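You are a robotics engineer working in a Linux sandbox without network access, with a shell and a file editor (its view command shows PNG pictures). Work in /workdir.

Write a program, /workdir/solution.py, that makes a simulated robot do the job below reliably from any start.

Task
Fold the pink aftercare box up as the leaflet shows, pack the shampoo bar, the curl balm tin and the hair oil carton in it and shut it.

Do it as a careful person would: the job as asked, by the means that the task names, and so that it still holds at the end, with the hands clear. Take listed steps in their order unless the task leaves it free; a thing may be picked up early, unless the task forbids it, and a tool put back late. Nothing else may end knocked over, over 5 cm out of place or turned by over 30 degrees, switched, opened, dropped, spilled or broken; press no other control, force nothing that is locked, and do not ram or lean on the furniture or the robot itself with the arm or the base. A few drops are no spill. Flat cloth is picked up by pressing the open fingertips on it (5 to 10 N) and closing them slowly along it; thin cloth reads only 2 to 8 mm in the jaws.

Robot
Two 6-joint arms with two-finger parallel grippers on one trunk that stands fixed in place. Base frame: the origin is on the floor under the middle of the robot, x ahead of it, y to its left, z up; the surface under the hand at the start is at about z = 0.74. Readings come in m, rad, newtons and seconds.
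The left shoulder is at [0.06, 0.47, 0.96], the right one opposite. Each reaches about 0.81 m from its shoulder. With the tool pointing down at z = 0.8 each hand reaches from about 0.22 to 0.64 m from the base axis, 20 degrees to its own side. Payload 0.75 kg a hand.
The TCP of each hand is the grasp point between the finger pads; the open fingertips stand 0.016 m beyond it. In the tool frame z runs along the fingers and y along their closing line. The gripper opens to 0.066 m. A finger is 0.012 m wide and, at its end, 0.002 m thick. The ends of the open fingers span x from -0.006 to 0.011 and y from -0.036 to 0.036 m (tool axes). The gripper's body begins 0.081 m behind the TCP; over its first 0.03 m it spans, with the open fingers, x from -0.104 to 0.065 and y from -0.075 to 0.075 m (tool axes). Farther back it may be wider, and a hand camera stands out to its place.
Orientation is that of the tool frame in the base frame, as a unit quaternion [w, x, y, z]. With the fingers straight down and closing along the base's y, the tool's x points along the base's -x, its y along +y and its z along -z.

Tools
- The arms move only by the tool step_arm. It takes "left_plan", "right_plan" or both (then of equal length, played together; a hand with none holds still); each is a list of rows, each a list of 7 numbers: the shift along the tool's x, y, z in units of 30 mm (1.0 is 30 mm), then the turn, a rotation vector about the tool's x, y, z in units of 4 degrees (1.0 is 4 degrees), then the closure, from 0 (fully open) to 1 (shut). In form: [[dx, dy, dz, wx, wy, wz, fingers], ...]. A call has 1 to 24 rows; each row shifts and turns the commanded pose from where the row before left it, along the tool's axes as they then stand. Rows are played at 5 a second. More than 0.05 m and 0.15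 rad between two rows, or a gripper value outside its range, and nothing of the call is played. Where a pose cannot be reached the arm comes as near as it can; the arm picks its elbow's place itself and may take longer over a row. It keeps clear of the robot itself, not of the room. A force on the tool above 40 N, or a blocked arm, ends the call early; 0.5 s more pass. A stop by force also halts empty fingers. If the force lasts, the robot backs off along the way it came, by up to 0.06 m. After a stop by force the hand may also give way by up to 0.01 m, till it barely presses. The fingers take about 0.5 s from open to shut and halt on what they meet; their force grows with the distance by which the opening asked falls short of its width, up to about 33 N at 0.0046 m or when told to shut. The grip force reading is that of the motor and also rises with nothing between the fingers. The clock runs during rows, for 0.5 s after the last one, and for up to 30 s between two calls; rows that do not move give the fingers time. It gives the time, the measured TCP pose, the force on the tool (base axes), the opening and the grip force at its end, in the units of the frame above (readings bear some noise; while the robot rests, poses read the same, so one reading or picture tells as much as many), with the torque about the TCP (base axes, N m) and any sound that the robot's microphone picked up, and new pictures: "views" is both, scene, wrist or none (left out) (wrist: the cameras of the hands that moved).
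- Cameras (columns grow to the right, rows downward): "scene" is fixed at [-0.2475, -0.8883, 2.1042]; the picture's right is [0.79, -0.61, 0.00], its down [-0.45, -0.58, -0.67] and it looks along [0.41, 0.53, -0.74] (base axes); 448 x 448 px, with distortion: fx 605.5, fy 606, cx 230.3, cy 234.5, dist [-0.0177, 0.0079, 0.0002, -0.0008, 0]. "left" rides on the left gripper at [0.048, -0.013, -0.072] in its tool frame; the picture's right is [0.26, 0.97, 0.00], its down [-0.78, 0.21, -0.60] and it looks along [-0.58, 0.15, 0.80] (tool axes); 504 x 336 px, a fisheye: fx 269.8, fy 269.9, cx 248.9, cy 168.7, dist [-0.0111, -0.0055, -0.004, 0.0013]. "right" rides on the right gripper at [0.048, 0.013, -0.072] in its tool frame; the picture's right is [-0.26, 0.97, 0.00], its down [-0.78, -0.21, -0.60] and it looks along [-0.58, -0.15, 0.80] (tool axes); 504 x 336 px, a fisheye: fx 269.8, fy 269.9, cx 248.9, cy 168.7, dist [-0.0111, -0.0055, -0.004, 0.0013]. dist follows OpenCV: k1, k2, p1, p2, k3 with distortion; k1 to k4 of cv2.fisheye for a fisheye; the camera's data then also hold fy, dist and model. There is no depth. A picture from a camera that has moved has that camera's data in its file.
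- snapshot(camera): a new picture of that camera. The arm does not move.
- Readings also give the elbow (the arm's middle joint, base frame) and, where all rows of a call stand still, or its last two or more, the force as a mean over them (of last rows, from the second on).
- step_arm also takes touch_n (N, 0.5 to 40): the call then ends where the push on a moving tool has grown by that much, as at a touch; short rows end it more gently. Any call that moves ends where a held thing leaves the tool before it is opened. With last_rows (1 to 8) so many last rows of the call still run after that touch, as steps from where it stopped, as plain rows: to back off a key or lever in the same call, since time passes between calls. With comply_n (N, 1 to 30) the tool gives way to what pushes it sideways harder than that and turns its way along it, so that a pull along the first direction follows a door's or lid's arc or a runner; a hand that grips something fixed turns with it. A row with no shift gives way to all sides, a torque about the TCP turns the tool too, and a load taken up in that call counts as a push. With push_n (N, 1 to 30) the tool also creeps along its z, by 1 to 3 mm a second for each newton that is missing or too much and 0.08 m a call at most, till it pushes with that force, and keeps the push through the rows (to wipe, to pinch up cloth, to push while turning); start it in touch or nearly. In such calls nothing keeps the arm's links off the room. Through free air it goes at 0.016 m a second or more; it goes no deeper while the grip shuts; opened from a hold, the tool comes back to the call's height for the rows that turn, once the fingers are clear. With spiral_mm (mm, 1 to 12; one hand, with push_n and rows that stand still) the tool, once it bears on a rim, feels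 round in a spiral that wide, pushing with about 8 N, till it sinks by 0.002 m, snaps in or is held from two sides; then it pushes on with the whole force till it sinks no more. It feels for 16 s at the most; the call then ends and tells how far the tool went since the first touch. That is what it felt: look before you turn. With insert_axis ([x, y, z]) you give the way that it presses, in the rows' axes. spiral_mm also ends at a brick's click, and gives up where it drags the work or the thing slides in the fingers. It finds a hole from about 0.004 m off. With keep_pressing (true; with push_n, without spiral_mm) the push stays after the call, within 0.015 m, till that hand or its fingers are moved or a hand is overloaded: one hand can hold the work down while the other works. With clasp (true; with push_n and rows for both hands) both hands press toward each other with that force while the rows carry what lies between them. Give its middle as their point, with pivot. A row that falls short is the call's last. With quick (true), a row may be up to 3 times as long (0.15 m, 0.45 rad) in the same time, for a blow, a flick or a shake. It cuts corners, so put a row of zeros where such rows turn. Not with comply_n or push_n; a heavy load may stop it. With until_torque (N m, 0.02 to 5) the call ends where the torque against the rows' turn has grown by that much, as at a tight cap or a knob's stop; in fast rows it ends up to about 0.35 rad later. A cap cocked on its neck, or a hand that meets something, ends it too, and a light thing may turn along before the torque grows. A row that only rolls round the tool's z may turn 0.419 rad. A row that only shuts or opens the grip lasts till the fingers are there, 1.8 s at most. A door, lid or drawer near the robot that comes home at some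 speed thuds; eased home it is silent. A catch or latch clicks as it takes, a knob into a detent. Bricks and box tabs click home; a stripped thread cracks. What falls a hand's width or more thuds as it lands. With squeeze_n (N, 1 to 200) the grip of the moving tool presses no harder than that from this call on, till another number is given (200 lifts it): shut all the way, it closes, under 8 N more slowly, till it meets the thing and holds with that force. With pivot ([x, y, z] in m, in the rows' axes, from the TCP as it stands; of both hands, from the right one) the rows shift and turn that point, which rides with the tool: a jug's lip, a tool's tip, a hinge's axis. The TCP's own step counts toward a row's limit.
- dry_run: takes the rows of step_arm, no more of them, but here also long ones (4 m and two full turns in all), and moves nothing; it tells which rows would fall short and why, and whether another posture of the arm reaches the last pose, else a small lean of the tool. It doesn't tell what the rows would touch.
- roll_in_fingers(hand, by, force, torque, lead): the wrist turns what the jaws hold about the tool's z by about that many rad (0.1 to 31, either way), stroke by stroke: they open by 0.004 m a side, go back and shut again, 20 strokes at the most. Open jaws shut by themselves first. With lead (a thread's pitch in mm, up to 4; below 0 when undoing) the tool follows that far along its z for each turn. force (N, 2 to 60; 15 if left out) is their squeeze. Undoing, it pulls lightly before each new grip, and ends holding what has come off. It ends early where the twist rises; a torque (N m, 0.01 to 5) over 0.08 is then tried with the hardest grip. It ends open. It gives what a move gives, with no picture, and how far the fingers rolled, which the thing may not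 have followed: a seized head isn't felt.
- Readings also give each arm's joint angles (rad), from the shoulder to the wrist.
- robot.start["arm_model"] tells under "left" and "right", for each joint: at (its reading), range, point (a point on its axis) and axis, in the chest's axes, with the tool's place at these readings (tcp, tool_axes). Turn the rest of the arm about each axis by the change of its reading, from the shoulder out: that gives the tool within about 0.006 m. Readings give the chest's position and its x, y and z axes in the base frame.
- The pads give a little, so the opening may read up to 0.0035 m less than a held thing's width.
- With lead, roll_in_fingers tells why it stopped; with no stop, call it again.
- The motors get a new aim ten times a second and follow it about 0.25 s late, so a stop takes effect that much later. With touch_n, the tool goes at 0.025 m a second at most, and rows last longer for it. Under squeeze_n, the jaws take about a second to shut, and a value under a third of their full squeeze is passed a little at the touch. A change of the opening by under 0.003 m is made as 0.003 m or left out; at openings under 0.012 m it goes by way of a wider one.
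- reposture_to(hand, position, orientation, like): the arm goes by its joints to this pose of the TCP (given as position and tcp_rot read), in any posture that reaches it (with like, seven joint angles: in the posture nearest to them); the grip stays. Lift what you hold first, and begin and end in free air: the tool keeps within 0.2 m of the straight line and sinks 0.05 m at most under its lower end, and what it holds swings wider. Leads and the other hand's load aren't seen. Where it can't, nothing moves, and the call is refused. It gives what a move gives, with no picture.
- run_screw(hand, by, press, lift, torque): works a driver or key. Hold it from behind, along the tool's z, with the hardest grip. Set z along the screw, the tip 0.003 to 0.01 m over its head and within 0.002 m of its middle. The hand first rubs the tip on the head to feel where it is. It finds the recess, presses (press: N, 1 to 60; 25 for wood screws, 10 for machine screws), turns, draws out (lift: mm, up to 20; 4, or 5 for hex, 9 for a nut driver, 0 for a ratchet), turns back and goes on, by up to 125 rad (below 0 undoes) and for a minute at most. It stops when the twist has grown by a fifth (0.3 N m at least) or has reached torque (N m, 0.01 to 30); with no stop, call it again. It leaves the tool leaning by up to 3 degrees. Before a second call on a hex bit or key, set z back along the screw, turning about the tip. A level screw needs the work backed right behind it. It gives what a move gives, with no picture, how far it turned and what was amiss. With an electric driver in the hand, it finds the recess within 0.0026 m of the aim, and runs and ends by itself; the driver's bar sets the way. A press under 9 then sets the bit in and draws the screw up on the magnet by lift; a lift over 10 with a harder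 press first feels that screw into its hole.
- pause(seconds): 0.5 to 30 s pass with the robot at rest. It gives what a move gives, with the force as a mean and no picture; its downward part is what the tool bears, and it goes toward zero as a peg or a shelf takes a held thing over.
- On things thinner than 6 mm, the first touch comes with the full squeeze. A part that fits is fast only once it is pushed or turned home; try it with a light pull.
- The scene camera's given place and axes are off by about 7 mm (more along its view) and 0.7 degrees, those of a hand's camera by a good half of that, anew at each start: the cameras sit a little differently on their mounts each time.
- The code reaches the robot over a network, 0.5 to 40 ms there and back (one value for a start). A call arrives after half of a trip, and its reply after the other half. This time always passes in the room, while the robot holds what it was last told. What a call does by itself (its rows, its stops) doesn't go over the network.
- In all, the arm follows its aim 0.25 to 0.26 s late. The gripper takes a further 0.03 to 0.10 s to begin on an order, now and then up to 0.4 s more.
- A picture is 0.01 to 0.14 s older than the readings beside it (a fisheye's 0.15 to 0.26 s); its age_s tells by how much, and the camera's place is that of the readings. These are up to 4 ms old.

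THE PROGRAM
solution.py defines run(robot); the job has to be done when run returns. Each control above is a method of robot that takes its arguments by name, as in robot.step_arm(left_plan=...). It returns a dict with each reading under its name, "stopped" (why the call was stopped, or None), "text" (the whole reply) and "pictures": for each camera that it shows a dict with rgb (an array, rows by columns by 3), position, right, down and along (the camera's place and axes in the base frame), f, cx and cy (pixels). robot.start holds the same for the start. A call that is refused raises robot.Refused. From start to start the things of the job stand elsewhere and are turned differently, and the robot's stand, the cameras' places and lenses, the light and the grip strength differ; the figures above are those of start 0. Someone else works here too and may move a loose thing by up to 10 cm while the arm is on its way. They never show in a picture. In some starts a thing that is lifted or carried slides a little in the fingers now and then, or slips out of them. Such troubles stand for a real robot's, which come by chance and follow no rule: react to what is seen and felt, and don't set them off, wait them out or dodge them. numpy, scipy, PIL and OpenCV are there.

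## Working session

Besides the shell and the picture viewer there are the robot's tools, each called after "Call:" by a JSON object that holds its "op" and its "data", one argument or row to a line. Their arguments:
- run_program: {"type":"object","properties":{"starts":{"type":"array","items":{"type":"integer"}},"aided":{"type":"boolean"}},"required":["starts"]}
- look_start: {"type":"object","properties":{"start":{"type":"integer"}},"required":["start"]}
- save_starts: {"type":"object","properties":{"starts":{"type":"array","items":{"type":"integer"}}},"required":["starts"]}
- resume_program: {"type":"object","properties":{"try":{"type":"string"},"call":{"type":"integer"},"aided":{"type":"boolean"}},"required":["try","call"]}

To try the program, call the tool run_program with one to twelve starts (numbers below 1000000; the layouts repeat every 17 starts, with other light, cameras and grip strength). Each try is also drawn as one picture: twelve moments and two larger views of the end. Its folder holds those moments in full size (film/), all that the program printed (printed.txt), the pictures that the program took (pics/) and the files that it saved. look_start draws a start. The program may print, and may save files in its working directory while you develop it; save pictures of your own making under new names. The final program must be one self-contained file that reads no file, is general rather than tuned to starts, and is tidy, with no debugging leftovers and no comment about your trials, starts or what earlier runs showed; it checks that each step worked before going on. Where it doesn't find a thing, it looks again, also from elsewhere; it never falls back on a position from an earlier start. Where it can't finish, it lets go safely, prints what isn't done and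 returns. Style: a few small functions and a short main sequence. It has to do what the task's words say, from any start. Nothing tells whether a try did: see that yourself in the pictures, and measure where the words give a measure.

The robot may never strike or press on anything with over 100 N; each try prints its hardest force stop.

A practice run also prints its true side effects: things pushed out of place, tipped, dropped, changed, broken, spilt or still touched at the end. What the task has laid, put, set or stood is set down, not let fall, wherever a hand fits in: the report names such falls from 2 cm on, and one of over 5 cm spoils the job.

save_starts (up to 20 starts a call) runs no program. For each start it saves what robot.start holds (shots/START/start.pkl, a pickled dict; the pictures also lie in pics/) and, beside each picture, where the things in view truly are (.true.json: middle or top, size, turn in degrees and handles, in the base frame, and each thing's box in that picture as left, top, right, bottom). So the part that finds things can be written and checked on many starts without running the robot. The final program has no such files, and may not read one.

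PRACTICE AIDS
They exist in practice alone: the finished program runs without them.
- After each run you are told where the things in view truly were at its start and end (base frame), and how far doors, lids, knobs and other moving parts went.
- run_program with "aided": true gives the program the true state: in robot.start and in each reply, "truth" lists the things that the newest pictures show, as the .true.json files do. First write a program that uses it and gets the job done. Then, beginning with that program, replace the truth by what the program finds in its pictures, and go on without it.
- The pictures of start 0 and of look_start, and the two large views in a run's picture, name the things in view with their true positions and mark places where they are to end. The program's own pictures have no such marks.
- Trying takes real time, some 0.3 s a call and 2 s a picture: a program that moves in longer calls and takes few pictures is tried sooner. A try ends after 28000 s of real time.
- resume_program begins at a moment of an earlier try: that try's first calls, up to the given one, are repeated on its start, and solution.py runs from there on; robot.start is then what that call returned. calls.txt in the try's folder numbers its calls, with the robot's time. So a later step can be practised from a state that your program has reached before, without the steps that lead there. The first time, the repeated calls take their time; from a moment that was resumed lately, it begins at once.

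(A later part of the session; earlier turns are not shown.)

```bash
cd /workdir/dev; cat p4_job.py
```

```text
def across(F, u, w, tilt, width=0.0, v=0.0, flip=1):
    """Tip pose for jaws that close across the crease F and lean inward by tilt, the inner tip at u, v, w (mm)."""
    R = ry(-tilt)
    return F @ frame(R @ rz(-90 * flip) @ DOWN, (np.array([u, v, w]) + R @ [width / 2, 0, 0]) * MM)


def raised(T, height):
    return frame(np.eye(3), [0, 0, height]) @ T


def alight(arm, tip, width, clear, heights=(22, 8)):
    """Come straight down on a pose, trimming the arm's error on the way."""
    arm.travel(raised(tip, 60 * MM), width, clear)
    for height in heights:
        arm.go([(raised(tip, height * MM), width)], 0.015)
        arm.trim()
    arm.go([(tip, width)], 0.004)


class Lever:
    """One fingertip stands inside a crease and holds the blank while the other works the flap."""

    def __init__(self, arm, F, length, angle, v, flip, first=14):
        self.arm, self.F, self.length, self.v, self.flip = arm, F, length, v, flip
        self.rise = length * np.sin(np.radians(angle))
        self.inside = min(59 - length * np.cos(np.radians(angle)) - CARD / 2 * self.rise / length, 33)
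        self.first = first
        self.lean = -1.8 if angle < 12 else 1

    def pose(self, lean, opening, lift=0.0):
        return across(self.F, -self.inside, CARD / 2 + lift, lean, opening, self.v, self.flip)

    def span(self, lean):
        """Jaw opening at which the flap's edge stays where the outer finger caught it."""
        t = np.radians(lean)
        return np.sqrt(max(self.length ** 2 - (self.rise + self.inside * np.sin(t)) ** 2, 0)) + self.inside * np.cos(t)

    def catch(self, squeeze):
        self.arm.grip((self.span(0) - 7) * MM, squeeze, wait=6)
        log("caught", self.arm, 1)

    def rock(self, lean, **options):
        slack = self.arm.opening / MM - self.span(self.lean)
        leans = np.linspace(self.lean, lean, 2 + int(abs(lean - self.lean) / 3.5))[1:]
        goals = [(self.pose(a, self.span(a) + slack), (self.span(a) + slack - 5) * MM) for a in leans]
        self.lean = lean
        self.arm.go(goals, 0.024, push=self.arm.push, **options)
        log("rock %d %.1f" % (lean, self.span(lean) + slack), self.arm, 1)

    def jaws(self, lean, opening, step=0.012, **options):
        self.lean = lean
        self.arm.go([(self.pose(lean, opening), opening * MM)], step, **{"push": self.arm.push, **options})
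        log("jaws %d %d" % (lean, opening), self.arm, 1)

    def upright(self, lean):
        arm = self.arm
        self.jaws(self.lean, min(66, arm.opening / MM + 4), push=(0, 0, -8), squeeze_n=200)
        arm.go([(self.pose(0.6 * self.lean, 58), 58 * MM), (self.pose(lean, 66), OPEN)], 0.01, push=arm.push)
        self.lean = lean
        log("upright", arm, 1)

    def shut(self):
        """Close the jaws step by step; tells whether they came all the way."""
        while self.arm.opening > 11 * MM:
            opening = max(self.arm.opening / MM - 10, 6)
            self.jaws(42, opening, 0.002, squeeze_n=10)
            if self.arm.opening / MM > opening + 4:
                return self.arm.opening < 25 * MM
        return True

    def lift(self):
        if self.rise < 2:
            self.arm.press(23)
            self.catch(15)
            self.rock(self.first)
            self.rock(2)
            self.jaws(-1.5, min(66, self.arm.opening / MM + 6), 0.003, squeeze_n=200)
        if self.rise < 0.33 * self.length:
            self.arm.press(19)
            self.catch(9)
            self.rock(16)
            self.rock(32)
            self.rock(44, squeeze_n=8)
            self.upright(0)
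            self.rise = 0.42 * self.length

    def fold(self):
        self.lift()
        for _ in range(2):
            self.arm.press(19)
            if self.rise < 0.75 * self.length:
                self.catch(9)
                for lean in (16, 30, 42):
                    self.rock(lean)
            else:
                self.jaws(20, 54, squeeze_n=10)
                self.jaws(42, 34)
            if self.shut():
                break
            self.upright(0)
            self.rise = 0.62 * self.length

    def leave(self):
        self.upright(2)
        self.arm.go([(self.pose(2, 66, 6), OPEN), (self.pose(2, 66, 60), OPEN)], 0.015)
        log("off", self.arm)

    def run(self, fully=True):
        alight(self.arm, self.pose(self.lean, 66), OPEN, TABLE + 0.09)
        try:
            self.fold() if fully else self.lift()
        except Mishap as e:
            say("MISHAP", e)
        self.leave()


def pointing(heading, tilt, roll=0):
    """Tool axes for fingers that lean by tilt so as to point along heading (degrees)."""
    return rz(heading) @ ry(-tilt) @ rz(roll) @ DOWN


def on_box(job, point, R):
    return job.box.panel("base") @ frame(R, np.array(point, float) * MM)


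def slide(arm, end, width):
    """Carry what lies under the fingertips to a pose, making up for the arm's give."""
    goal = end.copy()
    for _ in range(3):
        arm.go([(goal, width)], 0.012, push=arm.push)
        miss = (end - arm.tip())[:2, 3]
        log("slid", arm)
        if np.linalg.norm(miss) < 3 * MM:
            break
        goal[:2, 3] += miss
    arm.go([(raised(blend(goal, end, 0.7), 0.001), width)], push=arm.push / 2)


def drag(job, x, y, yaw):
    """Press both fingertips on the base and slide the blank to a place."""
    arm, spot = job.left, frame(pointing(-90, 0), np.array([0, 20, CARD]) * MM)
    alight(arm, job.box.panel("base") @ spot, 0.05, TABLE + 0.09, heights=(10,))
    arm.press(9)
    end = frame(rz(yaw), [x, y, TABLE]) @ spot
    slide(arm, end, 0.05)
    arm.go([(raised(end, 0.006), 0.05), (raised(end, 0.07), OPEN)], 0.02)


def hold_down(job, arm, point, R, newtons, width=0.0):
    alight(arm, on_box(job, point, R), width, TABLE + 0.09, heights=(10,))
    arm.press(newtons)
    log("holds", arm)


def let_go(arm, height=0.08):
    here = arm.tip(arm.aim)
    arm.go([(raised(here, 0.006), arm.width), (raised(here, height), arm.width)], 0.03)


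def withdraw(job, arm, point):
    """Move the hand, turned as it is, to a point over the box."""
    arm.go([(frame(arm.tip(arm.aim)[:3, :3], on_box(job, point, DOWN)[:3, 3]), OPEN)], 0.035)


def pinch_ear(job, name, out=42, high=32, peak=162, roll=None):
    """Take an ear from above and turn it well past square, so that it springs back to about square."""
    arm, side, first = job.left, HINGES[name][0], job.box.fold[name]
    up = 1 if (side == "right side") == ("back" in name) else -1
    F = job.box.crease(name, {side: 88})
    roll = (180 if side == "right side" else 0) if roll is None else roll
    slant = {"left front ear": 28, "right front ear": 10}.get(name, 0)

    def pose(angle, height=high):
        lean = slant * np.clip((140 - angle) / 70, 0, 1)
        R = ry(-angle) @ rx(90 * up) @ ry(-lean) @ rz(roll) @ DOWN
        return F @ frame(R, ry(-angle) @ [out * MM, -up * height * MM, 0])

    alight(arm, pose(first), 40 * MM, TABLE + 0.09, heights=(30,))
    arm.grip(0, 15, wait=6)
    log("pinched", arm)
    arm.go([(pose(a), 0) for a in np.linspace(first, peak, 10)[1:]], 0.024, wait=8)
    log("turned", arm)
    arm.go([(pose(a), 0) for a in (144, 126, 108, 92)], 0.024)
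    arm.go([(pose(90), 0.016), (pose(90, high + 5), 0.02), (pose(90, 80), 0.03)], 0.015, squeeze_n=200)
    log("left", arm)


def fold_ears(job):
    for x, names in ((-60, ("right front ear", "right back ear")), (60, ("left back ear", "left front ear"))):
        hold_down(job, job.right, (x, -168, 6), pointing(62, 32), 8)
        for name in names:
            pinch_ear(job, name)
            job.look(job.left)
        if x > 0:
            withdraw(job, job.left, (-20, 60, 130))
        let_go(job.right)


def wall_point(angle, along, off):
    """Place (u, w in mm) of a point at a distance along a wall that stands at an angle, off its middle plane."""
    a = np.radians(angle)
    return np.array([along * np.cos(a) + off * np.sin(a), along * np.sin(a) - off * np.cos(a)])


def behind(F, point, tilt, width):
    """Goal for jaws across the crease F with the outer tip at a point (u, w in mm)."""
    t = np.radians(tilt)
    return across(F, point[0] - width * np.cos(t), point[1] - width * np.sin(t), tilt, width, 0, -1), width * MM


def anchor_base(job):
    hold_down(job, job.left, (0, 46, 4), pointing(-90, 36, 90), 14)


def ahead(F, point, tilt, width):
    """Goal for jaws across the crease F with the inner tip at a point (u, w in mm)."""
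    return across(F, *point, tilt, width, 0, -1), width * MM


def raise_front(job):
    arm, F = job.right, job.box.crease("front wall")
    inward = -F[:3, 0]
    anchor_base(job)
    alight(arm, behind(F, (114, 1.5), -42, 50)[0], 50 * MM, TABLE + 0.1)
    path = (93, 1), (87, 27), (73, 49), (54, 67), (31, 80), (-8, 79), (-22, 71), (-28, 62)
    for point in path:
        arm.go([behind(F, point, -42, 50)], 0.008, push=inward)
        log("raise %d %d" % point, arm)
    arm.go([behind(F, point, -42, 50) for point in ((-8, 80), (40, 78), (75, 65), (130, 100))], 0.02)
    log("off", arm)
    let_go(job.left)


CURL = (  # inner fingertip (u, w), tilt, opening, push (u, w)
    ((20, 86), -22, 54, (-1, 0)), ((-14, 89), -22, 56, (-2, -1)), ((-25, 81), -20, 58, (-1, -3)),
    ((-32, 72), -15, 58, (0, -4)), ((-35, 62), -12, 56, (1, -4)), ((-35, 52), -9, 52, (1, -4)),
    ((-34, 42), -6, 46, (1, -4)), ((-31, 32), -3, 40, (1, -3)), ((-26, 24), 0, 31, (1, -2)),
    ((-18, 21), 0, 21, (0, -1)), ((-11, 21), 0, 13, (0, -1)))


def roll_home(job):
    arm, F = job.right, job.box.crease("front wall")
    L = tipslog(arm, F)

    def goal(point, tilt, width):
        return across(F, *point, tilt, width, -50, 1), width * MM

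    fold = job.box.fold
    anchor_base(job)
    flap = fold["front wall"] + fold["wall top"] + fold["inner wall"]
    start = wall_point(fold["front wall"], 49, 0) + wall_point(flap, 40, 16)
    arm.travel(*goal(start + [40, 25], -22, 30), TABLE + 0.1)
    arm.go([goal(start + [12, 0], -22, 40)], 0.015)
    arm.trim()
    for point, tilt, width, push in CURL:
        arm.go([goal(point, tilt, width)], 0.005, push=F[:3, :3] @ [push[0], 0, push[1]])
        L("curl %d %d" % point)
    arm.follow([(arm.solve(goal((-8.4, 20), 0, 10)[0], arm.aim)[0], 0)], (0, 0, -8), wait=5, squeeze_n=10)
    L("pinch")
    say("PINCHED", job.robot.n)
    let_go(job.left, 0.085)
    R = pointing(-130, 35, 90)
    job.left.go([(on_box(job, point, R), 0) for point in ((60, 0, 90), (60, -73, 80))], 0.025)
    job.left.trim()
    job.left.go([(on_box(job, (60, -73, 64), R), 0)], 0.01)
    job.left.trim()
    job.left.go([(on_box(job, (60, -73, 55), R), 0)], 0.004)
    log("ridge", job.left)
    say("RIDGE", job.robot.n)
    for newtons in (10, 18, 26):
        job.left.follow([(job.left.aim, 0)], (0, 0, -newtons), wait=3)
        log("press", job.left)
    job.look(job.left)
    job.left.go([(on_box(job, point, R), 0) for point in ((60, -73, 62), (60, -73, 80), (75, 10, 90))], 0.025)
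    arm.go([goal((-16, 22), 0, 25)], 0.004, squeeze_n=200)
    L("open")
    arm.go([goal((-16, 80), 0, 25)], 0.012)
    L("up")
    job.look(arm)


def hold_front(job):
    arm, tip = job.right, across(job.box.crease("front wall"), -3.4, 22, 0, 0, -30, 1)
    alight(arm, tip, 36 * MM, TABLE + 0.1, heights=(40,))
    arm.grip(0, 18, wait=5)
    arm.follow([(arm.aim, 0)], (0, 0, -6), wait=2)
    log("holds", arm)


def raise_back(job, end):
    """Tilt the box by its front wall, get a finger under the lid's end and swing the back wall up."""
    arm, F, base = job.left, job.box.crease("back wall"), job.box.panel("base")
    held, edge = job.right.tip(job.right.aim), apply(base, [0, -78 * MM, 0])

    def tilted(angle):
        R = rotv(np.radians(angle) * base[:3, 0])
        return frame(R, edge - R @ edge) @ held, 0

    def goal(point):
        return across(F, point[0] - 49, point[1] + 44.2, -42, 66, 0, 1), OPEN

    def lid(wall, bend, along=end - 69):
        return wall_point(wall, 49, 0) + wall_point(wall + bend, along, 0)

    job.right.go([tilted(8)], 0.01, push=job.right.push)
    log("tilted", job.right)
    job.look(arm)
    alight(arm, goal((end + 12, 1.5))[0], OPEN, TABLE + 0.13)
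    arm.go([goal((end - 19, 1))], 0.008)
    log("under", arm)
    arm.go([goal(lid(8, 0))], 0.01)
    job.right.go([tilted(0)], 0.01, push=job.right.push)
    log("level", job.right)
    for wall, bend in ((25, 0), (45, 0), (65, 0), (80, 0), (90, 0), (90, 15)):
        arm.go([goal(lid(wall, bend))], 0.02)
        log("raise %d %d" % (wall, bend), arm)
    job.look(arm)
    arm.go([goal(lid(wall, 0)) for wall in (90, 75, 60, 45, 30)], 0.025)
    arm.go([(backed(goal(lid(30, 0))[0], 0.08), OPEN)], 0.02)
    log("off", arm)


def backed(T, distance):
    return T @ frame(np.eye(3), [0, 0, -distance])


def close_in(arm, tip, width, clear, distance=35):
    """Come to a pose along the fingers, trimming the arm's error on the way."""
    arm.travel(backed(tip, (distance + 25) * MM), width, clear)
    arm.go([(backed(tip, distance * MM), width)], 0.015)
    arm.trim()
    arm.go([(tip, width)], 0.008)


def pinch_wing(job, name, peak=152, squeeze=24):
    """Take a wing from beyond the lid's end and turn it past square."""
    arm, F = job.left, job.box.crease(name)
    up, first = -1 if "right" in name else 1, job.box.fold[name]

    def pose(angle):
        slant = 22 * np.clip((angle - 30) / 90, 0, 1)
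        R = ry(-angle) @ rx(90 * up) @ ry(slant) @ rz(180) @ DOWN
        return F @ frame(R, ry(-angle) @ [33 * MM, -up * 38 * MM, 0])

    close_in(arm, pose(first), 40 * MM, TABLE + 0.2)
    arm.grip(0, squeeze, wait=6)
    log("pinched", arm)
    arm.go([(pose(a), 0) for a in np.linspace(first, peak, 10)[1:]], 0.024, wait=8)
    log("turned", arm)
    arm.go([(pose(a), 0) for a in (135, 118, 100, 85)], 0.024)
    arm.go([(pose(82), 0.016), (backed(pose(82), 0.005), 0.02), (backed(pose(82), 0.06), 0.03)], 0.015, squeeze_n=200)
    log("left", arm)


def flatten(job, name, v, flip, gap):
    """Hold the lid down on the table with one finger and push a flap nearly flat with the other."""
    arm = job.left
    lever = Lever(arm, job.box.crease(name, {"back wall": 0, "lid": 0}), 41, job.box.fold[name], v, flip)
    lever.inside, lever.lean = 44, 0
    alight(arm, lever.pose(0, 66), OPEN, TABLE + 0.11)
    arm.press(17)
    for lean, opening in ((18, 64), (35, 54), (35, 38), (35, 26), (35, gap)):
        lever.jaws(lean, opening, 0.012 if opening > 50 else 0.003, squeeze_n=15)
        log("jaws %d" % opening, arm)
    arm.follow([(arm.aim, arm.width)], arm.push, wait=8)
    job.look(arm)
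    lever.leave()


def pinch_tuck(job, peak=136):
    """Take the tuck by its edge and turn it over while the lid is laid back on the table."""
    arm, box = job.left, job.box
    first = box.fold["lid flap"]

    def pose(angle, share):
        F = box.crease("lid flap", {key: share * box.fold[key] for key in ("back wall", "lid")})
        return across(F, *wall_point(angle, 18, 0), angle - 90, 0, 0, 1)

    close_in(arm, pose(first, 1), 40 * MM, TABLE + 0.2)
    arm.grip(0, 20, wait=6)
    log("pinched", arm)
    arm.go([(pose(first + s * (peak - first), min(1, 1.6 - 1.6 * s)), 0) for s in np.linspace(0, 1, 10)[1:]], 0.024, wait=5)
    log("turned", arm)
    arm.go([(pose(a, 0), 0) for a in (118, 98, 78)], 0.024)
    last = pose(74, 0)
    arm.go([(last, 0.016), (backed(last, 0.005), 0.02), (backed(last, 0.06), 0.03)], 0.015, squeeze_n=200)
    log("left", arm)


SHUT = (  # back wall, lid, distance of the fingertip from the lid's crease, jaw opening
    (30, 0, 123, 66), (50, 0, 123, 66), (70, 0, 121, 66), (90, 0, 116, 66), (90, 15, 110, 66), (90, 30, 105, 66),
    (90, 44, 100, 58), (90, 53, 98, 40))


def shut(job):
    """Brace the front wall and swing the lid over with one finger."""
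    arm, F = job.left, job.box.crease("back wall")

    def goal(wall, bend, along, width):
        point = wall_point(wall, 49.2, 0) + wall_point(wall + bend, along, 1.5)
        return across(F, point[0] - 0.743 * width, point[1] + 0.669 * width, -42, width, 0, 1), width * MM

    def tuck(bend, angle, off=1.5):
        u, w = wall_point(90, 49.2, 0) + wall_point(90 + bend, 142.9, 0) + wall_point(90 + bend + angle, 28, off)
        return on_box(job, (-28, u + 76.5 - 3.9, w + 1.5 - 3.1), pointing(90, 38, -90)), 0

    hold_down(job, job.right, (-28, -73, 54), pointing(90, 38, -90), 7)
    arm.travel(backed(goal(*SHUT[0])[0], 0.08), OPEN, TABLE + 0.16)
    arm.go([goal(*pose) for pose in SHUT], 0.02)
    log("shut", arm)
    job.right.go([(on_box(job, p, pointing(90, 38, -90)), 0) for p in ((-28, -82, 64), (-28, -96, 100), (-28, -88, 128))], 0.02)
    job.right.go([tuck(52, 72, 10), tuck(52, 72), tuck(52, 88)], 0.008)
    job.right.go([tuck(52, 108)], 0.006, push=2.5 * F[:3, 0])
    log("pushed", job.right)
    job.look(arm)
    for part in (np.arange(54, 63, 2), np.arange(64, 71, 2), np.arange(72, 77, 2)):
        together((arm, [goal(90, b + 2, 98, 40 - (b - 53) * 0.7) for b in part]), (job.right, [tuck(b, 108 + (b - 52) * 0.35) for b in part]))
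        log("both", arm); log("both", job.right)
    arm.go([goal(90, 82, 98, 24)], 0.006)
    job.look(arm)
    if arm.force[2] > 12:
        return
    say("ENTERED", job.robot.n)
    job.right.go([(backed(job.right.tip(job.right.aim), d), 0) for d in (0.01, 0.06)], 0.02)
    log("gone", job.right)
    def show(tag):
        arm.play([(arm.told,arm.width)],views='scene'); job.take(arm.reply)
        T=tr(arm.reply); say(tag,job.robot.n,[T[k]['now'] for k in('back wall','lid','lid flap') if k in T],T.get('lid flap',{}).get('pivot'))
    for n, step in ((8, .002), (8, .002), (8, .02)):
        arm.go([goal(90, 90, 98, 24)], 0.006)
        arm.press(n)
        show("pressed")
        arm.follow([(arm.aim,arm.width)],wait=1)
        arm.go([(raised(goal(90,90,98,24)[0],.04),arm.width)],step)
        show("free %s" % step)
        F = job.box.crease("back wall")
        if job.box.fold["lid"] < 80: break
    job.look(arm)
```

```bash
cd /workdir/dev; cat dbg.py flap.txt mk.sh u.py lg
```

```text
import pickle,os
np.set_printoptions(precision=4, suppress=True, linewidth=200)
CAL={(7, 'left'):[1.0, 0.38, 0.01, -4.06, 1.55, 1.48, 4.8, 2.78, 1.48, -0.13, -0.22, -0.3, 4.3, -4.05, 1.0],
(7, 'right'):[0.94, -0.08, 0.43, -3.37, 0.92, -1.33, -3.8, 3.13, 2.87, 0.01, 0.01, -0.09, 4.12, 4.42, -1.79]}
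LOG=open('log.txt','w'); PICS=[]; J=None
SHORT={n:''.join(w[0] for w in n.split())+(n.split()[-1][1] if n in('lid','left side','right side') else '') for n in HINGES}
def say(*a): print(*a,file=LOG,flush=True)
def tr(r): return {t['name'][19:] if t['name'].startswith('pink') else t['name']:t for t in r.get('truth',[])}
LAST={}
def ang(r,every=False):
    T=tr(r); o=[]
    if '' in T: t=T['']; o.append('(%d %d %d y%.0f t%.0f)'%(*np.round((np.array(t['centre'])-[0,0,.741])/MM),t['yaw'],t['tilt']))
    return ' '.join(o+['%s:%.0f'%(SHORT[n],T[n]['now']) for n in HINGES if n in T and (abs(T[n]['now']-LAST.get(n,0))>.9 and not LAST.update({n:T[n]['now']}) or every and abs(T[n]['now'])>.9)])
VERB=0
def log(tag,a,level=0):
    if level>VERB: return
    B=np.linalg.inv(J.box.panel('base')); T=B@a.tip(); A=B@a.tip(a.aim)
    say(J.robot.n,a.name[0],tag,'%d,%d,%d'%tuple((T[:3,3]/MM).round()),'e%.0f,%.0f,%.0f'%tuple((T-A)[:3,3]/MM),'w',round(a.opening/MM,1),'g',a.reply[a.name+'_gripper_force'],'F%.0f,%.0f,%.0f'%tuple(B[:3,:3]@a.force),ang(a.reply))
class Count:
    def __init__(s,r): s.r=r; s.n=int(os.environ.get('N0',0))+N0; s.start=r.start; s.Refused=r.Refused; s.peak=0
    def __getattr__(s,k):
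        def f(**kw):
            s.n+=1; r=getattr(s.r,k)(**kw)
            s.peak=max(getattr(s,'peak',0),*[np.linalg.norm(r[h+'_ft_force']) for h in ('left','right')])
            if VERB>1: say(s.n,k,*[(h[0],np.round(np.array(r[h+'_position'])/MM).astype(int).tolist(),r[h+'_ft_force']) for h in('left','right')],[l for l in r['text'].split('\n') if not any(l.startswith(x) for x in('left','right','time','chest','stops'))])
            if r.get('stopped'): say(s.n,'STOP',r['stopped'])
            for key in r:
                if not key.startswith(('stopped','text','time','left','right','chest','truth','pictures','arm_model')): say(s.n,'KEY',key,r[key])
            for l in r['text'].split('\n'):
                if 'click' in l or 'thud' in l or 'sound' in l: say(s.n,'TEXT',l[:200])
            if r.get('pictures'): PICS.append(r); pickle.dump(PICS,open('log.pkl','wb'))
            return r
        return f
class Job:
    def __init__(s,robot):
        global J; J=s
        s.robot=robot=Count(robot); s.left,s.right=Arm(robot,'left'),Arm(robot,'right')
        for a in (s.left,s.right):
            a.offset=np.radians(CAL[7,a.name][:6]); a.shift=np.array(CAL[7,a.name][12:])*MM; N0 and a.opening<.02 and a.force[2]>6 or a.swing(a.q)
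        s.box=Box(0,0,0); s.take(robot.start)
    def take(s,r):
        T=tr(r)
        if '' in T: s.box.x,s.box.y,s.box.yaw=*T['']['centre'][:2],T['']['yaw']
        for n in HINGES:
            if n in T: s.box.fold[n]=T[n]['now']
    def look(s,a,views='both'):
        a.play([(a.told,a.width)],views=views); s.take(a.reply); say(s.robot.n,'  pic',len(PICS)-1,ang(a.reply,True),'peak %.0f'%s.robot.peak); s.robot.peak=0
def at(job,p,R=np.eye(3)): return job.box.panel('base')@frame(R@DOWN,np.array(p,float)*MM)
def tipslog(arm,F):
    def L(tag):
        T=np.linalg.inv(F)@arm.tip(); p=apply(T,[[0,arm.opening/2,0],[0,-arm.opening/2,0]])[:,[0,2]]/MM; p=p[np.argsort(p[:,0])]
        log(tag+' in %d,%d out %d,%d |'%tuple(p.round().ravel()),arm)
    return L
ROLLED={"right side":89,"left side":89,"front wall":90,"wall top":80,"inner wall":99,"right back ear":82,"left back ear":82,"right front ear":90,"left front ear":90}
def resume(robot,**fold):
    job=Job(robot); job.box.fold.update({**ROLLED,**{k.replace('_',' '):v for k,v in fold.items()}}); job.take(robot.start); return job
def flap(job,name,L,v,flip,goal):
    for i in range(4):
        before=job.box.fold[name]
        if before>goal: break
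        Lever(job.left,job.box.crease(name),L,before,v,flip).run()
        job.look(job.left,'both')
        if before>55: break
def roll(job):
    for i in range(5):
        before=job.box.fold['wall top']+job.box.fold['inner wall']
        if before>80: break
        F=job.box.crease('wall top')@frame(np.eye(3),[3.45*MM,0,0])
        Lever(job.left,F,50,before,0,-1,24).run()
        job.look(job.left,'both')
        if before>60: break
#!/bin/sh
# usage: mk.sh < run part     or   mk.sh -   (keep the last run part)
cd /workdir/dev; [ "$1" = - ] || cat > run.txt
cat p1_arm.py p2_box.py p4_job.py dbg.py run.txt > ../solution.py; python3 -m py_compile ../solution.py
import json, numpy as np, cv2, glob, os, pickle
from PIL import Image
from scipy.spatial.transform import Rotation as Rot
np.set_printoptions(precision=4,suppress=True,linewidth=200)
def load(path):
    p=json.load(open(path[:-4]+'.json'))
    p={k:(np.array(v) if isinstance(v,list) else v) for k,v in p.items()}
    p['rgb']=np.array(Image.open(path).convert('RGB'))
    return p
def camR(p):
    R=np.c_[p['right'],p['down'],p['along']]; U,_,V=np.linalg.svd(R); return U@V
def projc(p,c):
    c=np.asarray(c,float); k=p['dist']
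    if p['model']=='fisheye':
        r=np.hypot(c[...,0],c[...,1])+1e-12; t=np.arctan2(r,c[...,2]); t2=t*t
        s=t*(1+t2*(k[0]+t2*(k[1]+t2*(k[2]+t2*k[3]))))/r
        x,y=c[...,0]*s,c[...,1]*s
    else:
        x,y=c[...,0]/c[...,2],c[...,1]/c[...,2]; r2=x*x+y*y; s=1+r2*(k[0]+r2*(k[1]+r2*k[4]))
        x,y=x*s+2*k[2]*x*y+k[3]*(r2+2*x*x), y*s+k[2]*(r2+2*y*y)+2*k[3]*x*y
    return np.stack([p['f']*x+p['cx'],p['fy']*y+p['cy']],-1)
def proj(p,X): return projc(p,(np.asarray(X)-p['position'])@camR(p))
def rz(a): return Rot.from_euler('z',a,degrees=True).as_matrix()
def ry(a): return Rot.from_euler('y',a,degrees=True).as_matrix()
def rx(a): return Rot.from_euler('x',a,degrees=True).as_matrix()
def truth(s):
    th={}
    for c in ['scene','left','right']:
        for t in json.load(open(f'/workdir/shots/{s}/pics/000_{c}.true.json'))['things']: th[t['name'].replace('pink aftercare ','')]=t
    return th
def rectify(p,c,yaw,xr,yr,res,z=0.743):
    xs=np.arange(xr[1],xr[0],-res); ys=np.arange(yr[1],yr[0],-res)
    X,Y=np.meshgrid(xs,ys,indexing='ij')
    P=np.stack([X,Y,0*X],-1)@rz(yaw).T+[c[0],c[1],z]
    uv=proj(p,P).astype(np.float32)
    return cv2.remap(p['rgb'],uv[...,0],uv[...,1],cv2.INTER_CUBIC)
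def sheet(ims,cols,path='/tmp/a.png'):
    ims=[Image.fromarray(i) if isinstance(i,np.ndarray) else i for i in ims]
    w=max(i.width for i in ims); h=max(i.height for i in ims)
    W=Image.new('RGB',(w*cols,h*((len(ims)+cols-1)//cols)))
    for k,i in enumerate(ims): W.paste(i,(w*(k%cols),h*(k//cols)))
    W.save(path)
cat $(ls -d /workdir/runs/* | tail -1)/log.txt
```

```bash
cd /workdir/dev; cat flatfit.py bundle.py errm.py; cat clear.py fake.py srch.py
```

```text
from u import *
from scipy.optimize import least_squares
# half outline (x>=0), counter-clockwise, mm
HALF=np.array([(0,-177),(27,-177),(28,-181),(61,-181),(62,-177),(76,-177),(76,-133),(80,-133),(80,-76),(84,-76),(84,-133),(118,-133),(129,-115),(129,-73),(131,-73),(131,73),(129,73),(129,110),(118,128),(84,128),(84,76),(80,76),(80,126),(77,126),(77,130),(92,136),(105,151),(116,177),(116,247),(77,262),(77,269),(70,269),(60,309),(0,309)],float)
def outline(H): return np.r_[H,H[::-1][1:-1]*[-1,1]]
def samples(H,step=3):
    O=outline(H); P=[];N=[];I=[]
    for i in range(len(O)):
        a,b=O[i],O[(i+1)%len(O)]; L=np.linalg.norm(b-a)
        if L<10: continue
        d=(b-a)/L
        for t in np.arange(3,L-2,step): P.append(a+d*t); N.append([d[1],-d[0]]); I.append((i,t/L))
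    return np.array(P)/1000,np.array(N),np.array(I)
def feat(rgb):
    f=rgb.astype(np.float32); return f[...,0],f[...,0]-f[...,1]
def samp(im,uv): return cv2.remap(im,uv[...,0].astype(np.float32),uv[...,1].astype(np.float32),cv2.INTER_LINEAR,borderMode=cv2.BORDER_REPLICATE)
def fit(p,R,t,H=HALF,ranges=(30,20,12,6,3,3)):
    # R,t: camera in box frame (z=0 table)
    P,N,I=samples(H); red,pk=feat(p['rgb'])
    dark=cv2.dilate(cv2.morphologyEx((red<50).astype(np.uint8),cv2.MORPH_OPEN,np.ones((5,5))),np.ones((7,7))).astype(np.float32)
    for rg in ranges:
        facing=((t[:2]-P)*N).sum(1)>0
        X=np.c_[P,np.where(facing,0,.003)]
        uv=projc(p,(X-t)@R); tg=projc(p,(X+np.c_[-N[:,1],N[:,0],0*N[:,0]]*1e-4-t)@R)-uv
        n=np.c_[-tg[:,1],tg[:,0]]; n/=np.linalg.norm(n,axis=1)[:,None]
        o=projc(p,(X+np.c_[N,0*N[:,0]]*1e-4-t)@R)-uv; n*=np.sign((o*n).sum(1))[:,None]
        s=np.arange(-rg-2,rg+2.1,.5); G=uv[:,None]+s[None,:,None]*n[:,None]
        v=samp(red,G); k=samp(pk,G); dk=samp(dark,G)
        g=(v[:,:-4]-v[:,4:])*(k[:,:-4]>15)*(dk[:,2:-2]<.1); j=g[:,1:-1].argmax(1)+1; r=np.arange(len(j))
        a,b,c=g[r,j-1],g[r,j],g[r,j+1]; off=s[j+2]+.5*np.clip(.5*(a-c)/np.minimum(a-2*b+c,-1e-6),-1,1)
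        ok=(b>30)&(uv[:,0]>3)&(uv[:,0]<500)&(uv[:,1]>3)&(uv[:,1]<332)&(samp(dark,uv[:,None])[:,0]<.1)
        m=uv+off[:,None]*n
        def res(x): return ((projc(p,(X[ok]-t-x[:3])@(Rot.from_rotvec(x[3:]).as_matrix()@R))-m[ok])*n[ok]).sum(1)
        so=least_squares(res,np.zeros(6),loss='cauchy',f_scale=max(.5,rg/6),x_scale=[.2]*3+[1]*3)
        t=t+so.x[:3]; R=Rot.from_rotvec(so.x[3:]).as_matrix()@R
    return R,t,np.median(np.abs(so.fun)),ok.sum()
def rect(p,R,t,res=.0005,z=.003):
    xs=np.arange(.15,-.15,-res); ys=np.arange(.33,-.2,-res); X,Y=np.meshgrid(xs,ys,indexing='ij')
    uv=projc(p,(np.stack([X,Y,0*X+z],-1)-t)@R).astype(np.float32)
    return cv2.remap(p['rgb'],uv[...,0],uv[...,1],cv2.INTER_CUBIC)
def boxpose(s):
    th=truth(s); c=np.array(th['box']['centre']); A=[];B=[]
    loc={'box lid':(0,.1971),'box inner wall':(0,-.1567),'box back wall':(0,.1012),'box front wall':(0,-.1013),'box left side':(-.1063,0),'box right side':(.1063,0),'box':(0,0),'box left back ear':(-.106,.1005),'box right back ear':(.106,.1005),'box left front ear':(-.106,-.1028),'box right front ear':(.106,-.1028)}
    for k,v in loc.items():
        if k in th: A.append(v);B.append(th[k]['centre'][:2])
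    A=np.array(A);B=np.array(B); a=A-A.mean(0);b=B-B.mean(0)
    yaw=np.degrees(np.arctan2((a[:,0]*b[:,1]-a[:,1]*b[:,0]).sum(),(a*b).sum())); 
    return rz(yaw),np.r_[B.mean(0)-rz(yaw)[:2,:2]@A.mean(0),.74]
if __name__=='__main__':
    out={}
    for s in (7,1):
        L=pickle.load(open(f'../runs/003_start{s}/log.pkl','rb')); Rb,tb=boxpose(s); out[s]=[]; ims=[]
        for h,pc,Rc,g,r in L:
            if not r.get('pictures') or g>0: continue
            p=r['pictures'][h]; R0=camR(p); t0=p['position']
            R,t,e,n=fit(p,Rb.T@R0,Rb.T@(t0-tb))
            Rw=Rb@R; tw=Rb@t+tb; dR=Rw@R0.T; tcp=np.array(r[h+'_position'])
            print(s,h[0],tcp.round(2),'dtcp',(1000*(dR@(tcp-t0)+tw-tcp)).round(1),'drot',np.degrees(Rot.from_matrix(dR).as_rotvec()).round(1),round(e,2),n)
            out[s].append((h,r,Rw,tw,e)); ims.append(rect(p,R,t))
        A=np.array(ims).astype(np.float32); A[A[...,0]<50]=np.nan
        M=np.nan_to_num(np.nanmedian(A,0)).astype(np.uint8); Image.fromarray(M).save(f'/tmp/flat{s}.png')
    pickle.dump(out,open('/tmp/cal.pkl','wb'))
from flatfit import *
from scipy.sparse import lil_matrix
cal=pickle.load(open('/tmp/cal.pkl','rb'))
# free edges: each its own line (two end offsets along normal)
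E=[((0,-177),(26,-177)),((29,-181),(59,-181)),((62,-177),(75,-177)),((75,-177),(77,-133)),((84,-133),(117,-133)),((117,-133),(128,-115)),((128.5,-115),(128.5,-74)),((131,-73),(131,73)),((128.5,74),(128.5,110)),((128.5,110),(118,128)),((118,128),(84,128)),((84,128),(84,74)),((80.5,76),(80.5,124)),((84,-74),(84,-132)),((80.5,-125),(80.5,-76)),((77,130),(92,136)),((92,136),(105,151)),((105,151),(117,175)),((117,177),(117,246)),((117,246),(77,260)),((70,268),(60,309)),((60,309),(0,309)),((61,-68.3),(26.5,-68.3)),((26.5,-72.7),(61,-72.7)),]
E=np.array(E,float)/1000
E[-2:]=E[-2:,::-1]; E[-2:]=E[-2:,::-1]
CRE=np.array([((-70,76.5),(70,76.5)),((-70,-76.5),(70,-76.5)),((-70,125.7),(70,125.7)),((81.5,-65),(81.5,65)),((-81.5,-65),(-81.5,65)),((77,135),(77,255)),((-77,135),(-77,255)),((-60,268.6),(60,268.6))])/1000
views=[]
for s in cal:
    Rb,tb=boxpose(s)
    for h,r,Rw,tw,e in cal[s]: views.append([r['pictures'][h],Rb.T@Rw,Rb.T@(tw-tb),2*(s==1)+(h=='right')])
off=np.zeros((len(E),2)); glob_=np.zeros(4*4+1)
D=E[:,1]-E[:,0]; Ln=np.linalg.norm(D,axis=1); Nn=np.c_[D[:,1],-D[:,0]]/Ln[:,None]
Nn[-2]=[0,-1];Nn[-1]=[0,1]
S=np.array([(i,t/Ln[i],m) for i in range(len(E)) for t in np.arange(.003,Ln[i]-.002,.003) for m in (1,-1)])
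def pts(off,S,t,th):
    i=S[:,0].astype(int); a=S[:,1:2]; P=E[i,0]+a*D[i]+Nn[i]*(off[i,0:1]*(1-a)+off[i,1:2]*a); m=np.c_[S[:,2],np.ones(len(S))]
    P=P*m;N=Nn[i]*m; facing=((t[:2]-P)*N).sum(1)>0
    return np.c_[P,np.where(facing,.003-th,.003)],N
CP=np.array([np.r_[a+(b-a)*t,.003] for a,b in CRE for t in np.linspace(0,1,12)]); CN=np.array([[(b-a)[1],-(b-a)[0]]/np.linalg.norm(b-a) for a,b in CRE for t in range(12)])
def cam(p,g,k):
    q=dict(p); q['f']=p['f']*(1+g[4*k]); q['fy']=p['fy']*(1+g[4*k]); q['cx']=p['cx']+g[4*k+1]*100; q['cy']=p['cy']+g[4*k+2]*100; return q
def normal(p,X,N,R,t):
    uv=projc(p,(X-t)@R); tg=projc(p,(X+np.c_[-N[:,1],N[:,0],0*N[:,0]]*1e-4-t)@R)-uv
    n=np.c_[-tg[:,1],tg[:,0]]; n/=np.linalg.norm(n,axis=1)[:,None]
    o=projc(p,(X+np.c_[N,0*N[:,0]]*1e-4-t)@R)-uv; return uv,n*np.sign((o*n).sum(1))[:,None]
for it,rg in enumerate((5,4,3,2)):
    M=[]
    for p,R,t,k in views:
        q=cam(p,glob_,k); red,pk=feat(p['rgb'])
        dark=cv2.dilate(cv2.morphologyEx((red<50).astype(np.uint8),cv2.MORPH_OPEN,np.ones((5,5))),np.ones((9,9))).astype(np.float32)
        X,N=pts(off,S,t,.003+glob_[-1]); uv,n=normal(q,X,N,R,t)
        s=np.arange(-rg-2,rg+2.1,.5); G=uv[:,None]+s[None,:,None]*n[:,None]; v=samp(red,G)
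        g=(v[:,:-4]-v[:,4:]); j=g[:,1:-1].argmax(1)+1; r=np.arange(len(j)); a,b,c=g[r,j-1],g[r,j],g[r,j+1]; o=s[j+2]+.5*np.clip(.5*(a-c)/np.minimum(a-2*b+c,-1e-6),-1,1)
        ins=lambda uv:(uv[:,0]>5)&(uv[:,0]<498)&(uv[:,1]>5)&(uv[:,1]<330)&(samp(dark,uv[:,None])[:,0]<.1)
        ok=(b>40)&ins(uv)
        uc,nc=normal(q,CP,CN,R,t); w=np.linspace(-.006,.006,25); gr=cv2.GaussianBlur(p['rgb'][...,1].astype(np.float32),(0,0),1)
        v=sum(samp(gr,projc(q,(CP[:,None]+np.c_[CN,0*CN[:,0]][:,None]*w[None,:,None]+np.c_[-CN[:,1],CN[:,0],0*CN[:,0]][:,None]*d-t)@R)) for d in (-.003,0,.003))/3
        v=v-np.linspace(v[:,0],v[:,-1],25).T; dd=np.maximum(-v-(-v).max(1,keepdims=True)*.5,0); oc=(dd*w).sum(1)/(dd.sum(1)+1e-9)
        okc=ins(uc)&((-v).max(1)>8)&((-v).max(1)<50); mc=projc(q,(CP+np.c_[CN,0*oc]*oc[:,None]-t)@R)
        M.append((S[ok],(uv+o[:,None]*n)[ok],n[ok],CP[okc],mc[okc],nc[okc]))
    nv=len(views); n0=off.size+len(glob_)
    def res(x,parts=False):
        o=x[:off.size].reshape(-1,2); g=x[off.size:n0]; out=[]
        for i,((p,R,t,k),(s,m,n,C,mc,nc)) in enumerate(zip(views,M)):
            d=x[n0+6*i:n0+6*i+6]; R2=Rot.from_rotvec(d[3:]).as_matrix()@R; q=cam(p,g,k)
            out.append(np.r_[((projc(q,(pts(o,s,t,.003+g[-1])[0]-t-d[:3])@R2)-m)*n).sum(1)+g[4*k+3]*100, .7*((projc(q,(C-t-d[:3])@R2)-mc)*nc).sum(1), d*10])
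        return out if parts else np.concatenate(out+[x[:n0]*30])
    x0=np.r_[off.ravel(),glob_,np.zeros(6*nv)]; ln=[len(a) for a in res(x0,True)]; sp=lil_matrix((sum(ln)+n0,len(x0))); sp[:,:n0]=1; c=np.r_[0,np.cumsum(ln)]
    for i in range(nv): sp[c[i]:c[i+1],n0+6*i:n0+6*i+6]=1
    x=x0
    from scipy.optimize._numdiff import approx_derivative,group_columns
    for _ in range(4):
        f=res(x); Jm=approx_derivative(res,x,'2-point',abs_step=1e-6,f0=f,sparsity=sp).toarray(); w=1/(1+(f/.6)**2)
        x=x-np.linalg.solve(Jm.T@(Jm*w[:,None]),Jm.T@(w*f))
    off=x[:off.size].reshape(-1,2); glob_=x[off.size:n0]
    for i,v in enumerate(views): d=x[n0+6*i:n0+6*i+6]; v[1]=Rot.from_rotvec(d[3:]).as_matrix()@v[1]; v[2]=v[2]+d[:3]
    print(np.median(np.abs(res(x))),glob_)
for i in range(len(E)): print(((E[i]+Nn[i]*off[i][:,None])*1000).round(1).tolist())
k=0
for s in cal:
    Rb,tb=boxpose(s)
    for j,(h,r,Rw,tw,e) in enumerate(cal[s]):
        cal[s][j]=(h,r,Rb@views[k][1],Rb@views[k][2]+tb,e); k+=1
pickle.dump(cal,open('/tmp/cal2.pkl','wb'))
from kin import *
from scipy.optimize import least_squares
cal=pickle.load(open('/tmp/cal2.pkl','rb'))
for s in cal:
  for H in ('left','right'):
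    k=Kin(H); D=[]
    for h,r,Rw,tw,e in cal[s]:
        if h!=H: continue
        q=np.array(r[h+'_joint angles'])[J]; p=r['pictures'][h]; qq=r[h+'_tcp_rot']; Rt=Rot.from_quat([*qq[1:],qq[0]]).as_matrix(); pt=np.array(r[h+'_position'])
        D.append((q,pt,Rt,Rt.T@camR(p),Rt.T@(p['position']-pt),Rw,tw))
    def res(x,w=.1):
        o=[]
        for q,pt,Rt,Rc,tc,Rw,tw in D:
            p0,R0=k.fk(q); p1,R1=k.fk(q+x[:6]); p=pt+p1-p0+x[12:15]; R=R1@R0.T@Rt
            Rc2=rotv(x[9:12])@Rc; tc2=tc+x[6:9]
            Rtrue=Rw@Rc2.T; ptrue=tw-Rtrue@tc2
            o.append(np.r_[ptrue-p,w*Rot.from_matrix(Rtrue@R.T).as_rotvec()])
        return np.array(o)
    so=least_squares(lambda x:np.r_[res(x).ravel(),x[:6]*.02,x[6:9]*.5,x[9:12]*.2,x[12:]*.1],np.zeros(15),loss='soft_l1',f_scale=.002)
    x=so.x; print(s,H,'joint',np.degrees(x[:6]).round(1),'cam',(x[6:9]*1e3).round(1),np.degrees(x[9:12]).round(1),'base',(x[12:]*1e3).round(1))
    for d,o in zip(D,res(x,1)): print('   ',d[0].round(1),(o[:3]*1e3).round(1),np.degrees(o[3:]).round(1))
# design-time clearance model (mm in tool axes about the fingertip midpoint; b = distance behind the tips)
import numpy as np
from scipy.spatial import cKDTree, ConvexHull
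def skin(V,step=5):
    V=np.array(V,float); out=[]
    for s in ConvexHull(V).simplices:
        a,b,c=V[s]; n=int(max(np.linalg.norm(a-b),np.linalg.norm(a-c),np.linalg.norm(b-c))/step)+1
        i,j=np.mgrid[0:n+1,0:n+1]; m=i+j<=n; out.append(a+np.outer(i[m]/n,b-a)+np.outer(j[m]/n,c-a))
    P=np.concatenate(out); return P[np.unique(np.round(P/(step*.6)),axis=0,return_index=True)[1]]
def cube(x,y,b): return [(i-3.4,j,-k) for i in x for j in y for k in b]
PARTS={'rail':skin(cube((-32,32),(-75,75),(97,113))),'wrist':skin(cube((-32,32),(-36,36),(113,240)),8),
 'd405':skin([(x-3.4,y,-b) for y in(-22,22) for x,b in((-102,112),(-63,129),(-112,133),(-73,152),(-30,130),(-30,165),(-85,160))]),
 'eye':skin(cube((33,65),(-27,27),(85,115)))}
FING=skin([(x-3.4,y,-b) for xs,ys,b in(((-1.6,8.4),(0,2),0),((-14,15.6),(3.5,17),36),((-28,25),(8,42),97)) for x in xs for y in ys],3)
def hand(arm,q,w):
    T=arm.tip(q); o={k:v for k,v in PARTS.items()}
    o['f+']=FING+[0,w*500,0]; o['f-']=(FING+[0,w*500,0])*[1,-1,1]
    o={k:v@T[:3,:3].T+T[:3,3]*1000 for k,v in o.items()}
    pts=arm.chain(q+arm.offset)[1]*1000; a,b=pts[3],pts[4]; a=b+(a-b)/np.linalg.norm(a-b)*300 if np.linalg.norm(a-b)>1 else pts[2]
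    d=(b-a)/np.linalg.norm(b-a); e=np.cross(d,[0,0,1]); e/=np.linalg.norm(e); f=np.cross(d,e)
    o['fore']=np.array([a+(b-a)*s+36*(np.cos(t)*e+np.sin(t)*f) for s in np.linspace(0,1.08,30) for t in np.arange(12)*np.pi/6])
    return o
def near(A,B):
    nb=list(B); P=np.concatenate([B[k] for k in nb]); idx=np.repeat(np.arange(len(nb)),[len(B[k]) for k in nb]); t=cKDTree(P); best=(999,'','')
    for k,v in A.items():
        d,i=t.query(v,distance_upper_bound=min(best[0],80))
        if d.min()<best[0]: best=(d.min(),k,nb[idx[i[d.argmin()]]])
    return best
OUT={'right side':[(81.5,-73.2),(130.8,-73.2),(130.8,73.2),(81.5,73.2)],'right back ear':[(84.5,73.2),(128.8,73.2),(128.9,110),(119.6,130),(84.5,130)],
'right front ear':[(84.5,-73.2),(128.8,-73.2),(127.6,-115),(118,-133.5),(84.5,-133.5)],'right lid wing':[(77,131.1),(91.7,136.4),(104.7,151.2),(118.4,176),(118.4,246.5),(77,262.5)],
'front wall':[(-82.7,-76.5),(82.7,-76.5),(82.7,-125.7),(-82.7,-125.7)],'wall top':[(-80,-125.7),(80,-125.7),(80,-132.6),(-80,-132.6)],'inner wall':[(-78.7,-132.6),(78.7,-132.6),(76,-179.1),(61,-182),(-61,-182),(-76,-179.1)],
'back wall':[(-81.8,76.5),(81.8,76.5),(81.8,125.7),(-81.8,125.7)],'lid':[(-77,125.7),(77,125.7),(77,268.6),(-77,268.6)],'lid flap':[(-72.8,268.6),(72.8,268.6),(61,309.5),(-61,309.5)]}
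for k in list(OUT):
    if k.startswith('right'): OUT[k.replace('right','left')]=[(-x,y) for x,y in OUT[k]]
SK={k:skin([(x,y,z) for x,y in v for z in(0,3)],3) for k,v in OUT.items()}
def panels(box,names=None):
    o={}
    for k in names or SK:
        T=box.panel(k); o[k]=SK[k]@T[:3,:3].T+T[:3,3]*1000
    return o
# kinematic stand-in for the robot: checks that a program runs and stays in reach.  usage: fake.py [start] [json of folds/pose]
import sys,pickle,os,json,numpy as np,runpy,glob,copy
from scipy.spatial.transform import Rotation
sys.path.insert(0,'/workdir/dev'); import clear
os.makedirs('/tmp/fake',exist_ok=True); os.chdir('/tmp/fake')
G=runpy.run_path('/workdir/solution.py')
class Robot:
    class Refused(Exception): pass
    def __init__(s,seed,box=None,fold={}):
        s.start=pickle.load(open(f'/workdir/shots/{seed}/start.pkl','rb'))
        s.arms={h:G['Arm'](s,h) for h in('left','right')}; s.w={h:.066 for h in s.arms}; s.t=0; s.n=G['N0']; s.worst={}
        s.cmd={h:a.chain(a.q)[0] for h,a in s.arms.items()}; s.q={h:a.q.copy() for h,a in s.arms.items()}
        T=json.load(open(glob.glob(f'/workdir/shots/{seed}/pics/*scene.true.json')[0])); T=T['things'] if isinstance(T,dict) and 'things' in T else T
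        s.truth=[t for t in T if isinstance(t,dict)]
        if box:
            for t in s.truth:
                if t['name']=='pink aftercare box': t['centre'][:2]=box[:2]; t['yaw']=box[2]
        s.truth=[t for t in s.truth if t['name'][19:] not in fold and not (G['N0'] and 'now' in t)]+[dict(name='pink aftercare box '+k,now=v) for k,v in fold.items()]
        s.start['truth']=s.truth
    def ik(s,h,T,q):
        a=s.arms[h]; q,m=a.solve(G['frame'](T[:3,:3],G['apply'](T,G['TIP'])),q)
        if m>.006: print('call',s.n,h,'falls short by',round(m,3))
        return q
    def true(s,h):
        a=getattr(G['run'].__globals__['J'],h,None)
        return s.q[h] if a is None else s.q[h]-(a.told-a.aim)
    def check(s):
        J=G['run'].__globals__['J']
        if J is None: return
        H={h:clear.hand(getattr(J,h),s.true(h),s.w[h]) for h in s.q}
        d=clear.near(H['left'],H['right']) if np.linalg.norm(H['left']['rail'][0]-H['right']['rail'][0])<450 else (999,)
        if d[0]<s.worst.get('hands',(35,))[0]: s.worst['hands']=d
        for h in s.moved:
            body={k:v for k,v in H[h].items() if k[0]!='f'}
            if min(v[:,2].min() for v in body.values())<940:
                d=clear.near(body,clear.panels(J.box))
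                if d[0]<s.worst.get(h,(12,))[0]: s.worst[h]=d
            x=min(v[:,0].min() for k,v in H[h].items() if k!='fore')
            if x<s.worst.get(h+' x',(175,))[0]: s.worst[h+' x']=(x,)
    def reply(s,views=None,cams=()):
        if s.worst: print('call',s.n+1,{k:(round(v[0]),*v[1:]) for k,v in s.worst.items()}); s.worst={}
        s.n+=1; r=dict(stopped=None,text='',time_s=s.t,truth=s.truth,pictures={})
        for h,a in s.arms.items():
            T=a.chain(s.true(h))[0]; x,y,z,w=Rotation.from_matrix(T[:3,:3]).as_quat()
            r.update({h+'_position':T[:3,3].tolist(),h+'_tcp_rot':[w,x,y,z],h+'_ft_force':(-getattr(getattr(G['run'].__globals__['J'],h,None),'push',np.zeros(3))).tolist(),h+'_mean force':[0,0,0],h+'_wrist_torque':[0,0,0],h+'_width':s.w[h],h+'_gripper_force':0,h+'_joint angles':np.insert(s.true(h),2,0).tolist()})
        return r
    def step_arm(s,left_plan=None,right_plan=None,views=None,**o):
        bad=set(o)-{'touch_n','last_rows','comply_n','push_n','keep_pressing','squeeze_n','quick','pivot'}; assert not bad,bad
        if left_plan and right_plan: assert len(left_plan)==len(right_plan)
        for h,plan in(('left',left_plan),('right',right_plan)):
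            if plan is None: continue
            assert 1<=len(plan)<=24,len(plan); json.dumps(plan)
            for row in plan:
                assert np.linalg.norm(row[:3])*.03<=.05 and np.radians(np.linalg.norm(row[3:6])*4)<=.15 and 0<=row[6]<=1,row
                s.cmd[h]=s.cmd[h]@G['frame'](G['rotv'](np.radians(np.array(row[3:6])*4)),np.array(row[:3])*.03)
                s.q[h]=s.ik(h,s.cmd[h],s.q[h]); s.w[h]=(1-row[6])*.066; s.moved=[h]
                if any(row[:6]): s.check()
        s.t+=.5+.2*len(left_plan or right_plan)
        return s.reply()
    def reposture_to(s,hand,position,orientation,like):
        w,x,y,z=orientation; s.cmd[hand]=G['frame'](Rotation.from_quat([x,y,z,w]).as_matrix(),position)
        q0=s.q[hand]; q1=s.ik(hand,s.cmd[hand],np.delete(like,2)); s.moved=[hand]
        for k in np.linspace(0,1,8): s.q[hand]=q0+k*(q1-q0); s.check()
        s.t+=3; return s.reply()
    def snapshot(s,camera): return s.reply()
    def pause(s,seconds): s.t+=seconds; return s.reply()
if __name__=='__main__':
    r=Robot(int(sys.argv[1]) if len(sys.argv)>1 else 7,*(eval(sys.argv[2]) if len(sys.argv)>2 else ()))
    G['run'](r); print('ok',r.n,'calls',round(r.t),'s')
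# helpers for pose searches
import sys,pickle,numpy as np,runpy,itertools
sys.path.insert(0,'/workdir/dev'); import clear
src=''.join(open('/workdir/dev/'+f).read() for f in('p1_arm.py','p2_box.py','p4_job.py')); exec(src)
class R0:
    def __init__(s,n=7): s.start=pickle.load(open(f'/workdir/shots/{n}/start.pkl','rb'))
rb=R0(); LA,RA=Arm(rb,'left'),Arm(rb,'right')
class JJ: pass
job=JJ()
def setbox(x,y,yaw=0,**f):
    job.box=Box(x,y,yaw)
    for k,v in f.items():
        for n in HINGES:
            if n.replace(' ','_')==k or k=='ears' and n.endswith('ear') or k=='sides' and n.endswith('side') or k=='wings' and n.endswith('wing'): job.box.fold[n]=v
    return job.box
def hand(arm,T,w):
    q=arm.posture([T],.05)
    return None if q is None else (clear.hand(arm,q[0],w),q[0])
def body(H): return {k:v for k,v in H.items() if k[0]!='f' or k=='fore'}
def xmin(H): return min(v[:,0].min() for k,v in H.items() if k!='fore')
import json,glob
def things(n):
    o={}
    for f in glob.glob(f'/workdir/shots/{n}/pics/*.true.json'):
        T=json.load(open(f)); T=T['things'] if isinstance(T,dict) and 'things' in T else T
        o.update({t['name']:t for t in T if isinstance(t,dict)})
    return o
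def leaflet(t):
    R=rz(t['yaw']); V=[(x,y,z) for x in(-210,210) for y,z in((-96,0),(96,0),(38,265))]
    return {'leaflet':clear.skin(V,8)@R.T+[t['centre'][0]*1000,t['centre'][1]*1000,740]}
def wingpose(b,name,a,slant,roll,out=33,y=238):
    up=-1 if 'right' in name else 1
    return b.crease(name)@frame(ry(-a)@rx(90*up)@ry(slant)@rz(roll)@DOWN,ry(-a)@np.array([out,-up*(y-197),0])*MM)
```

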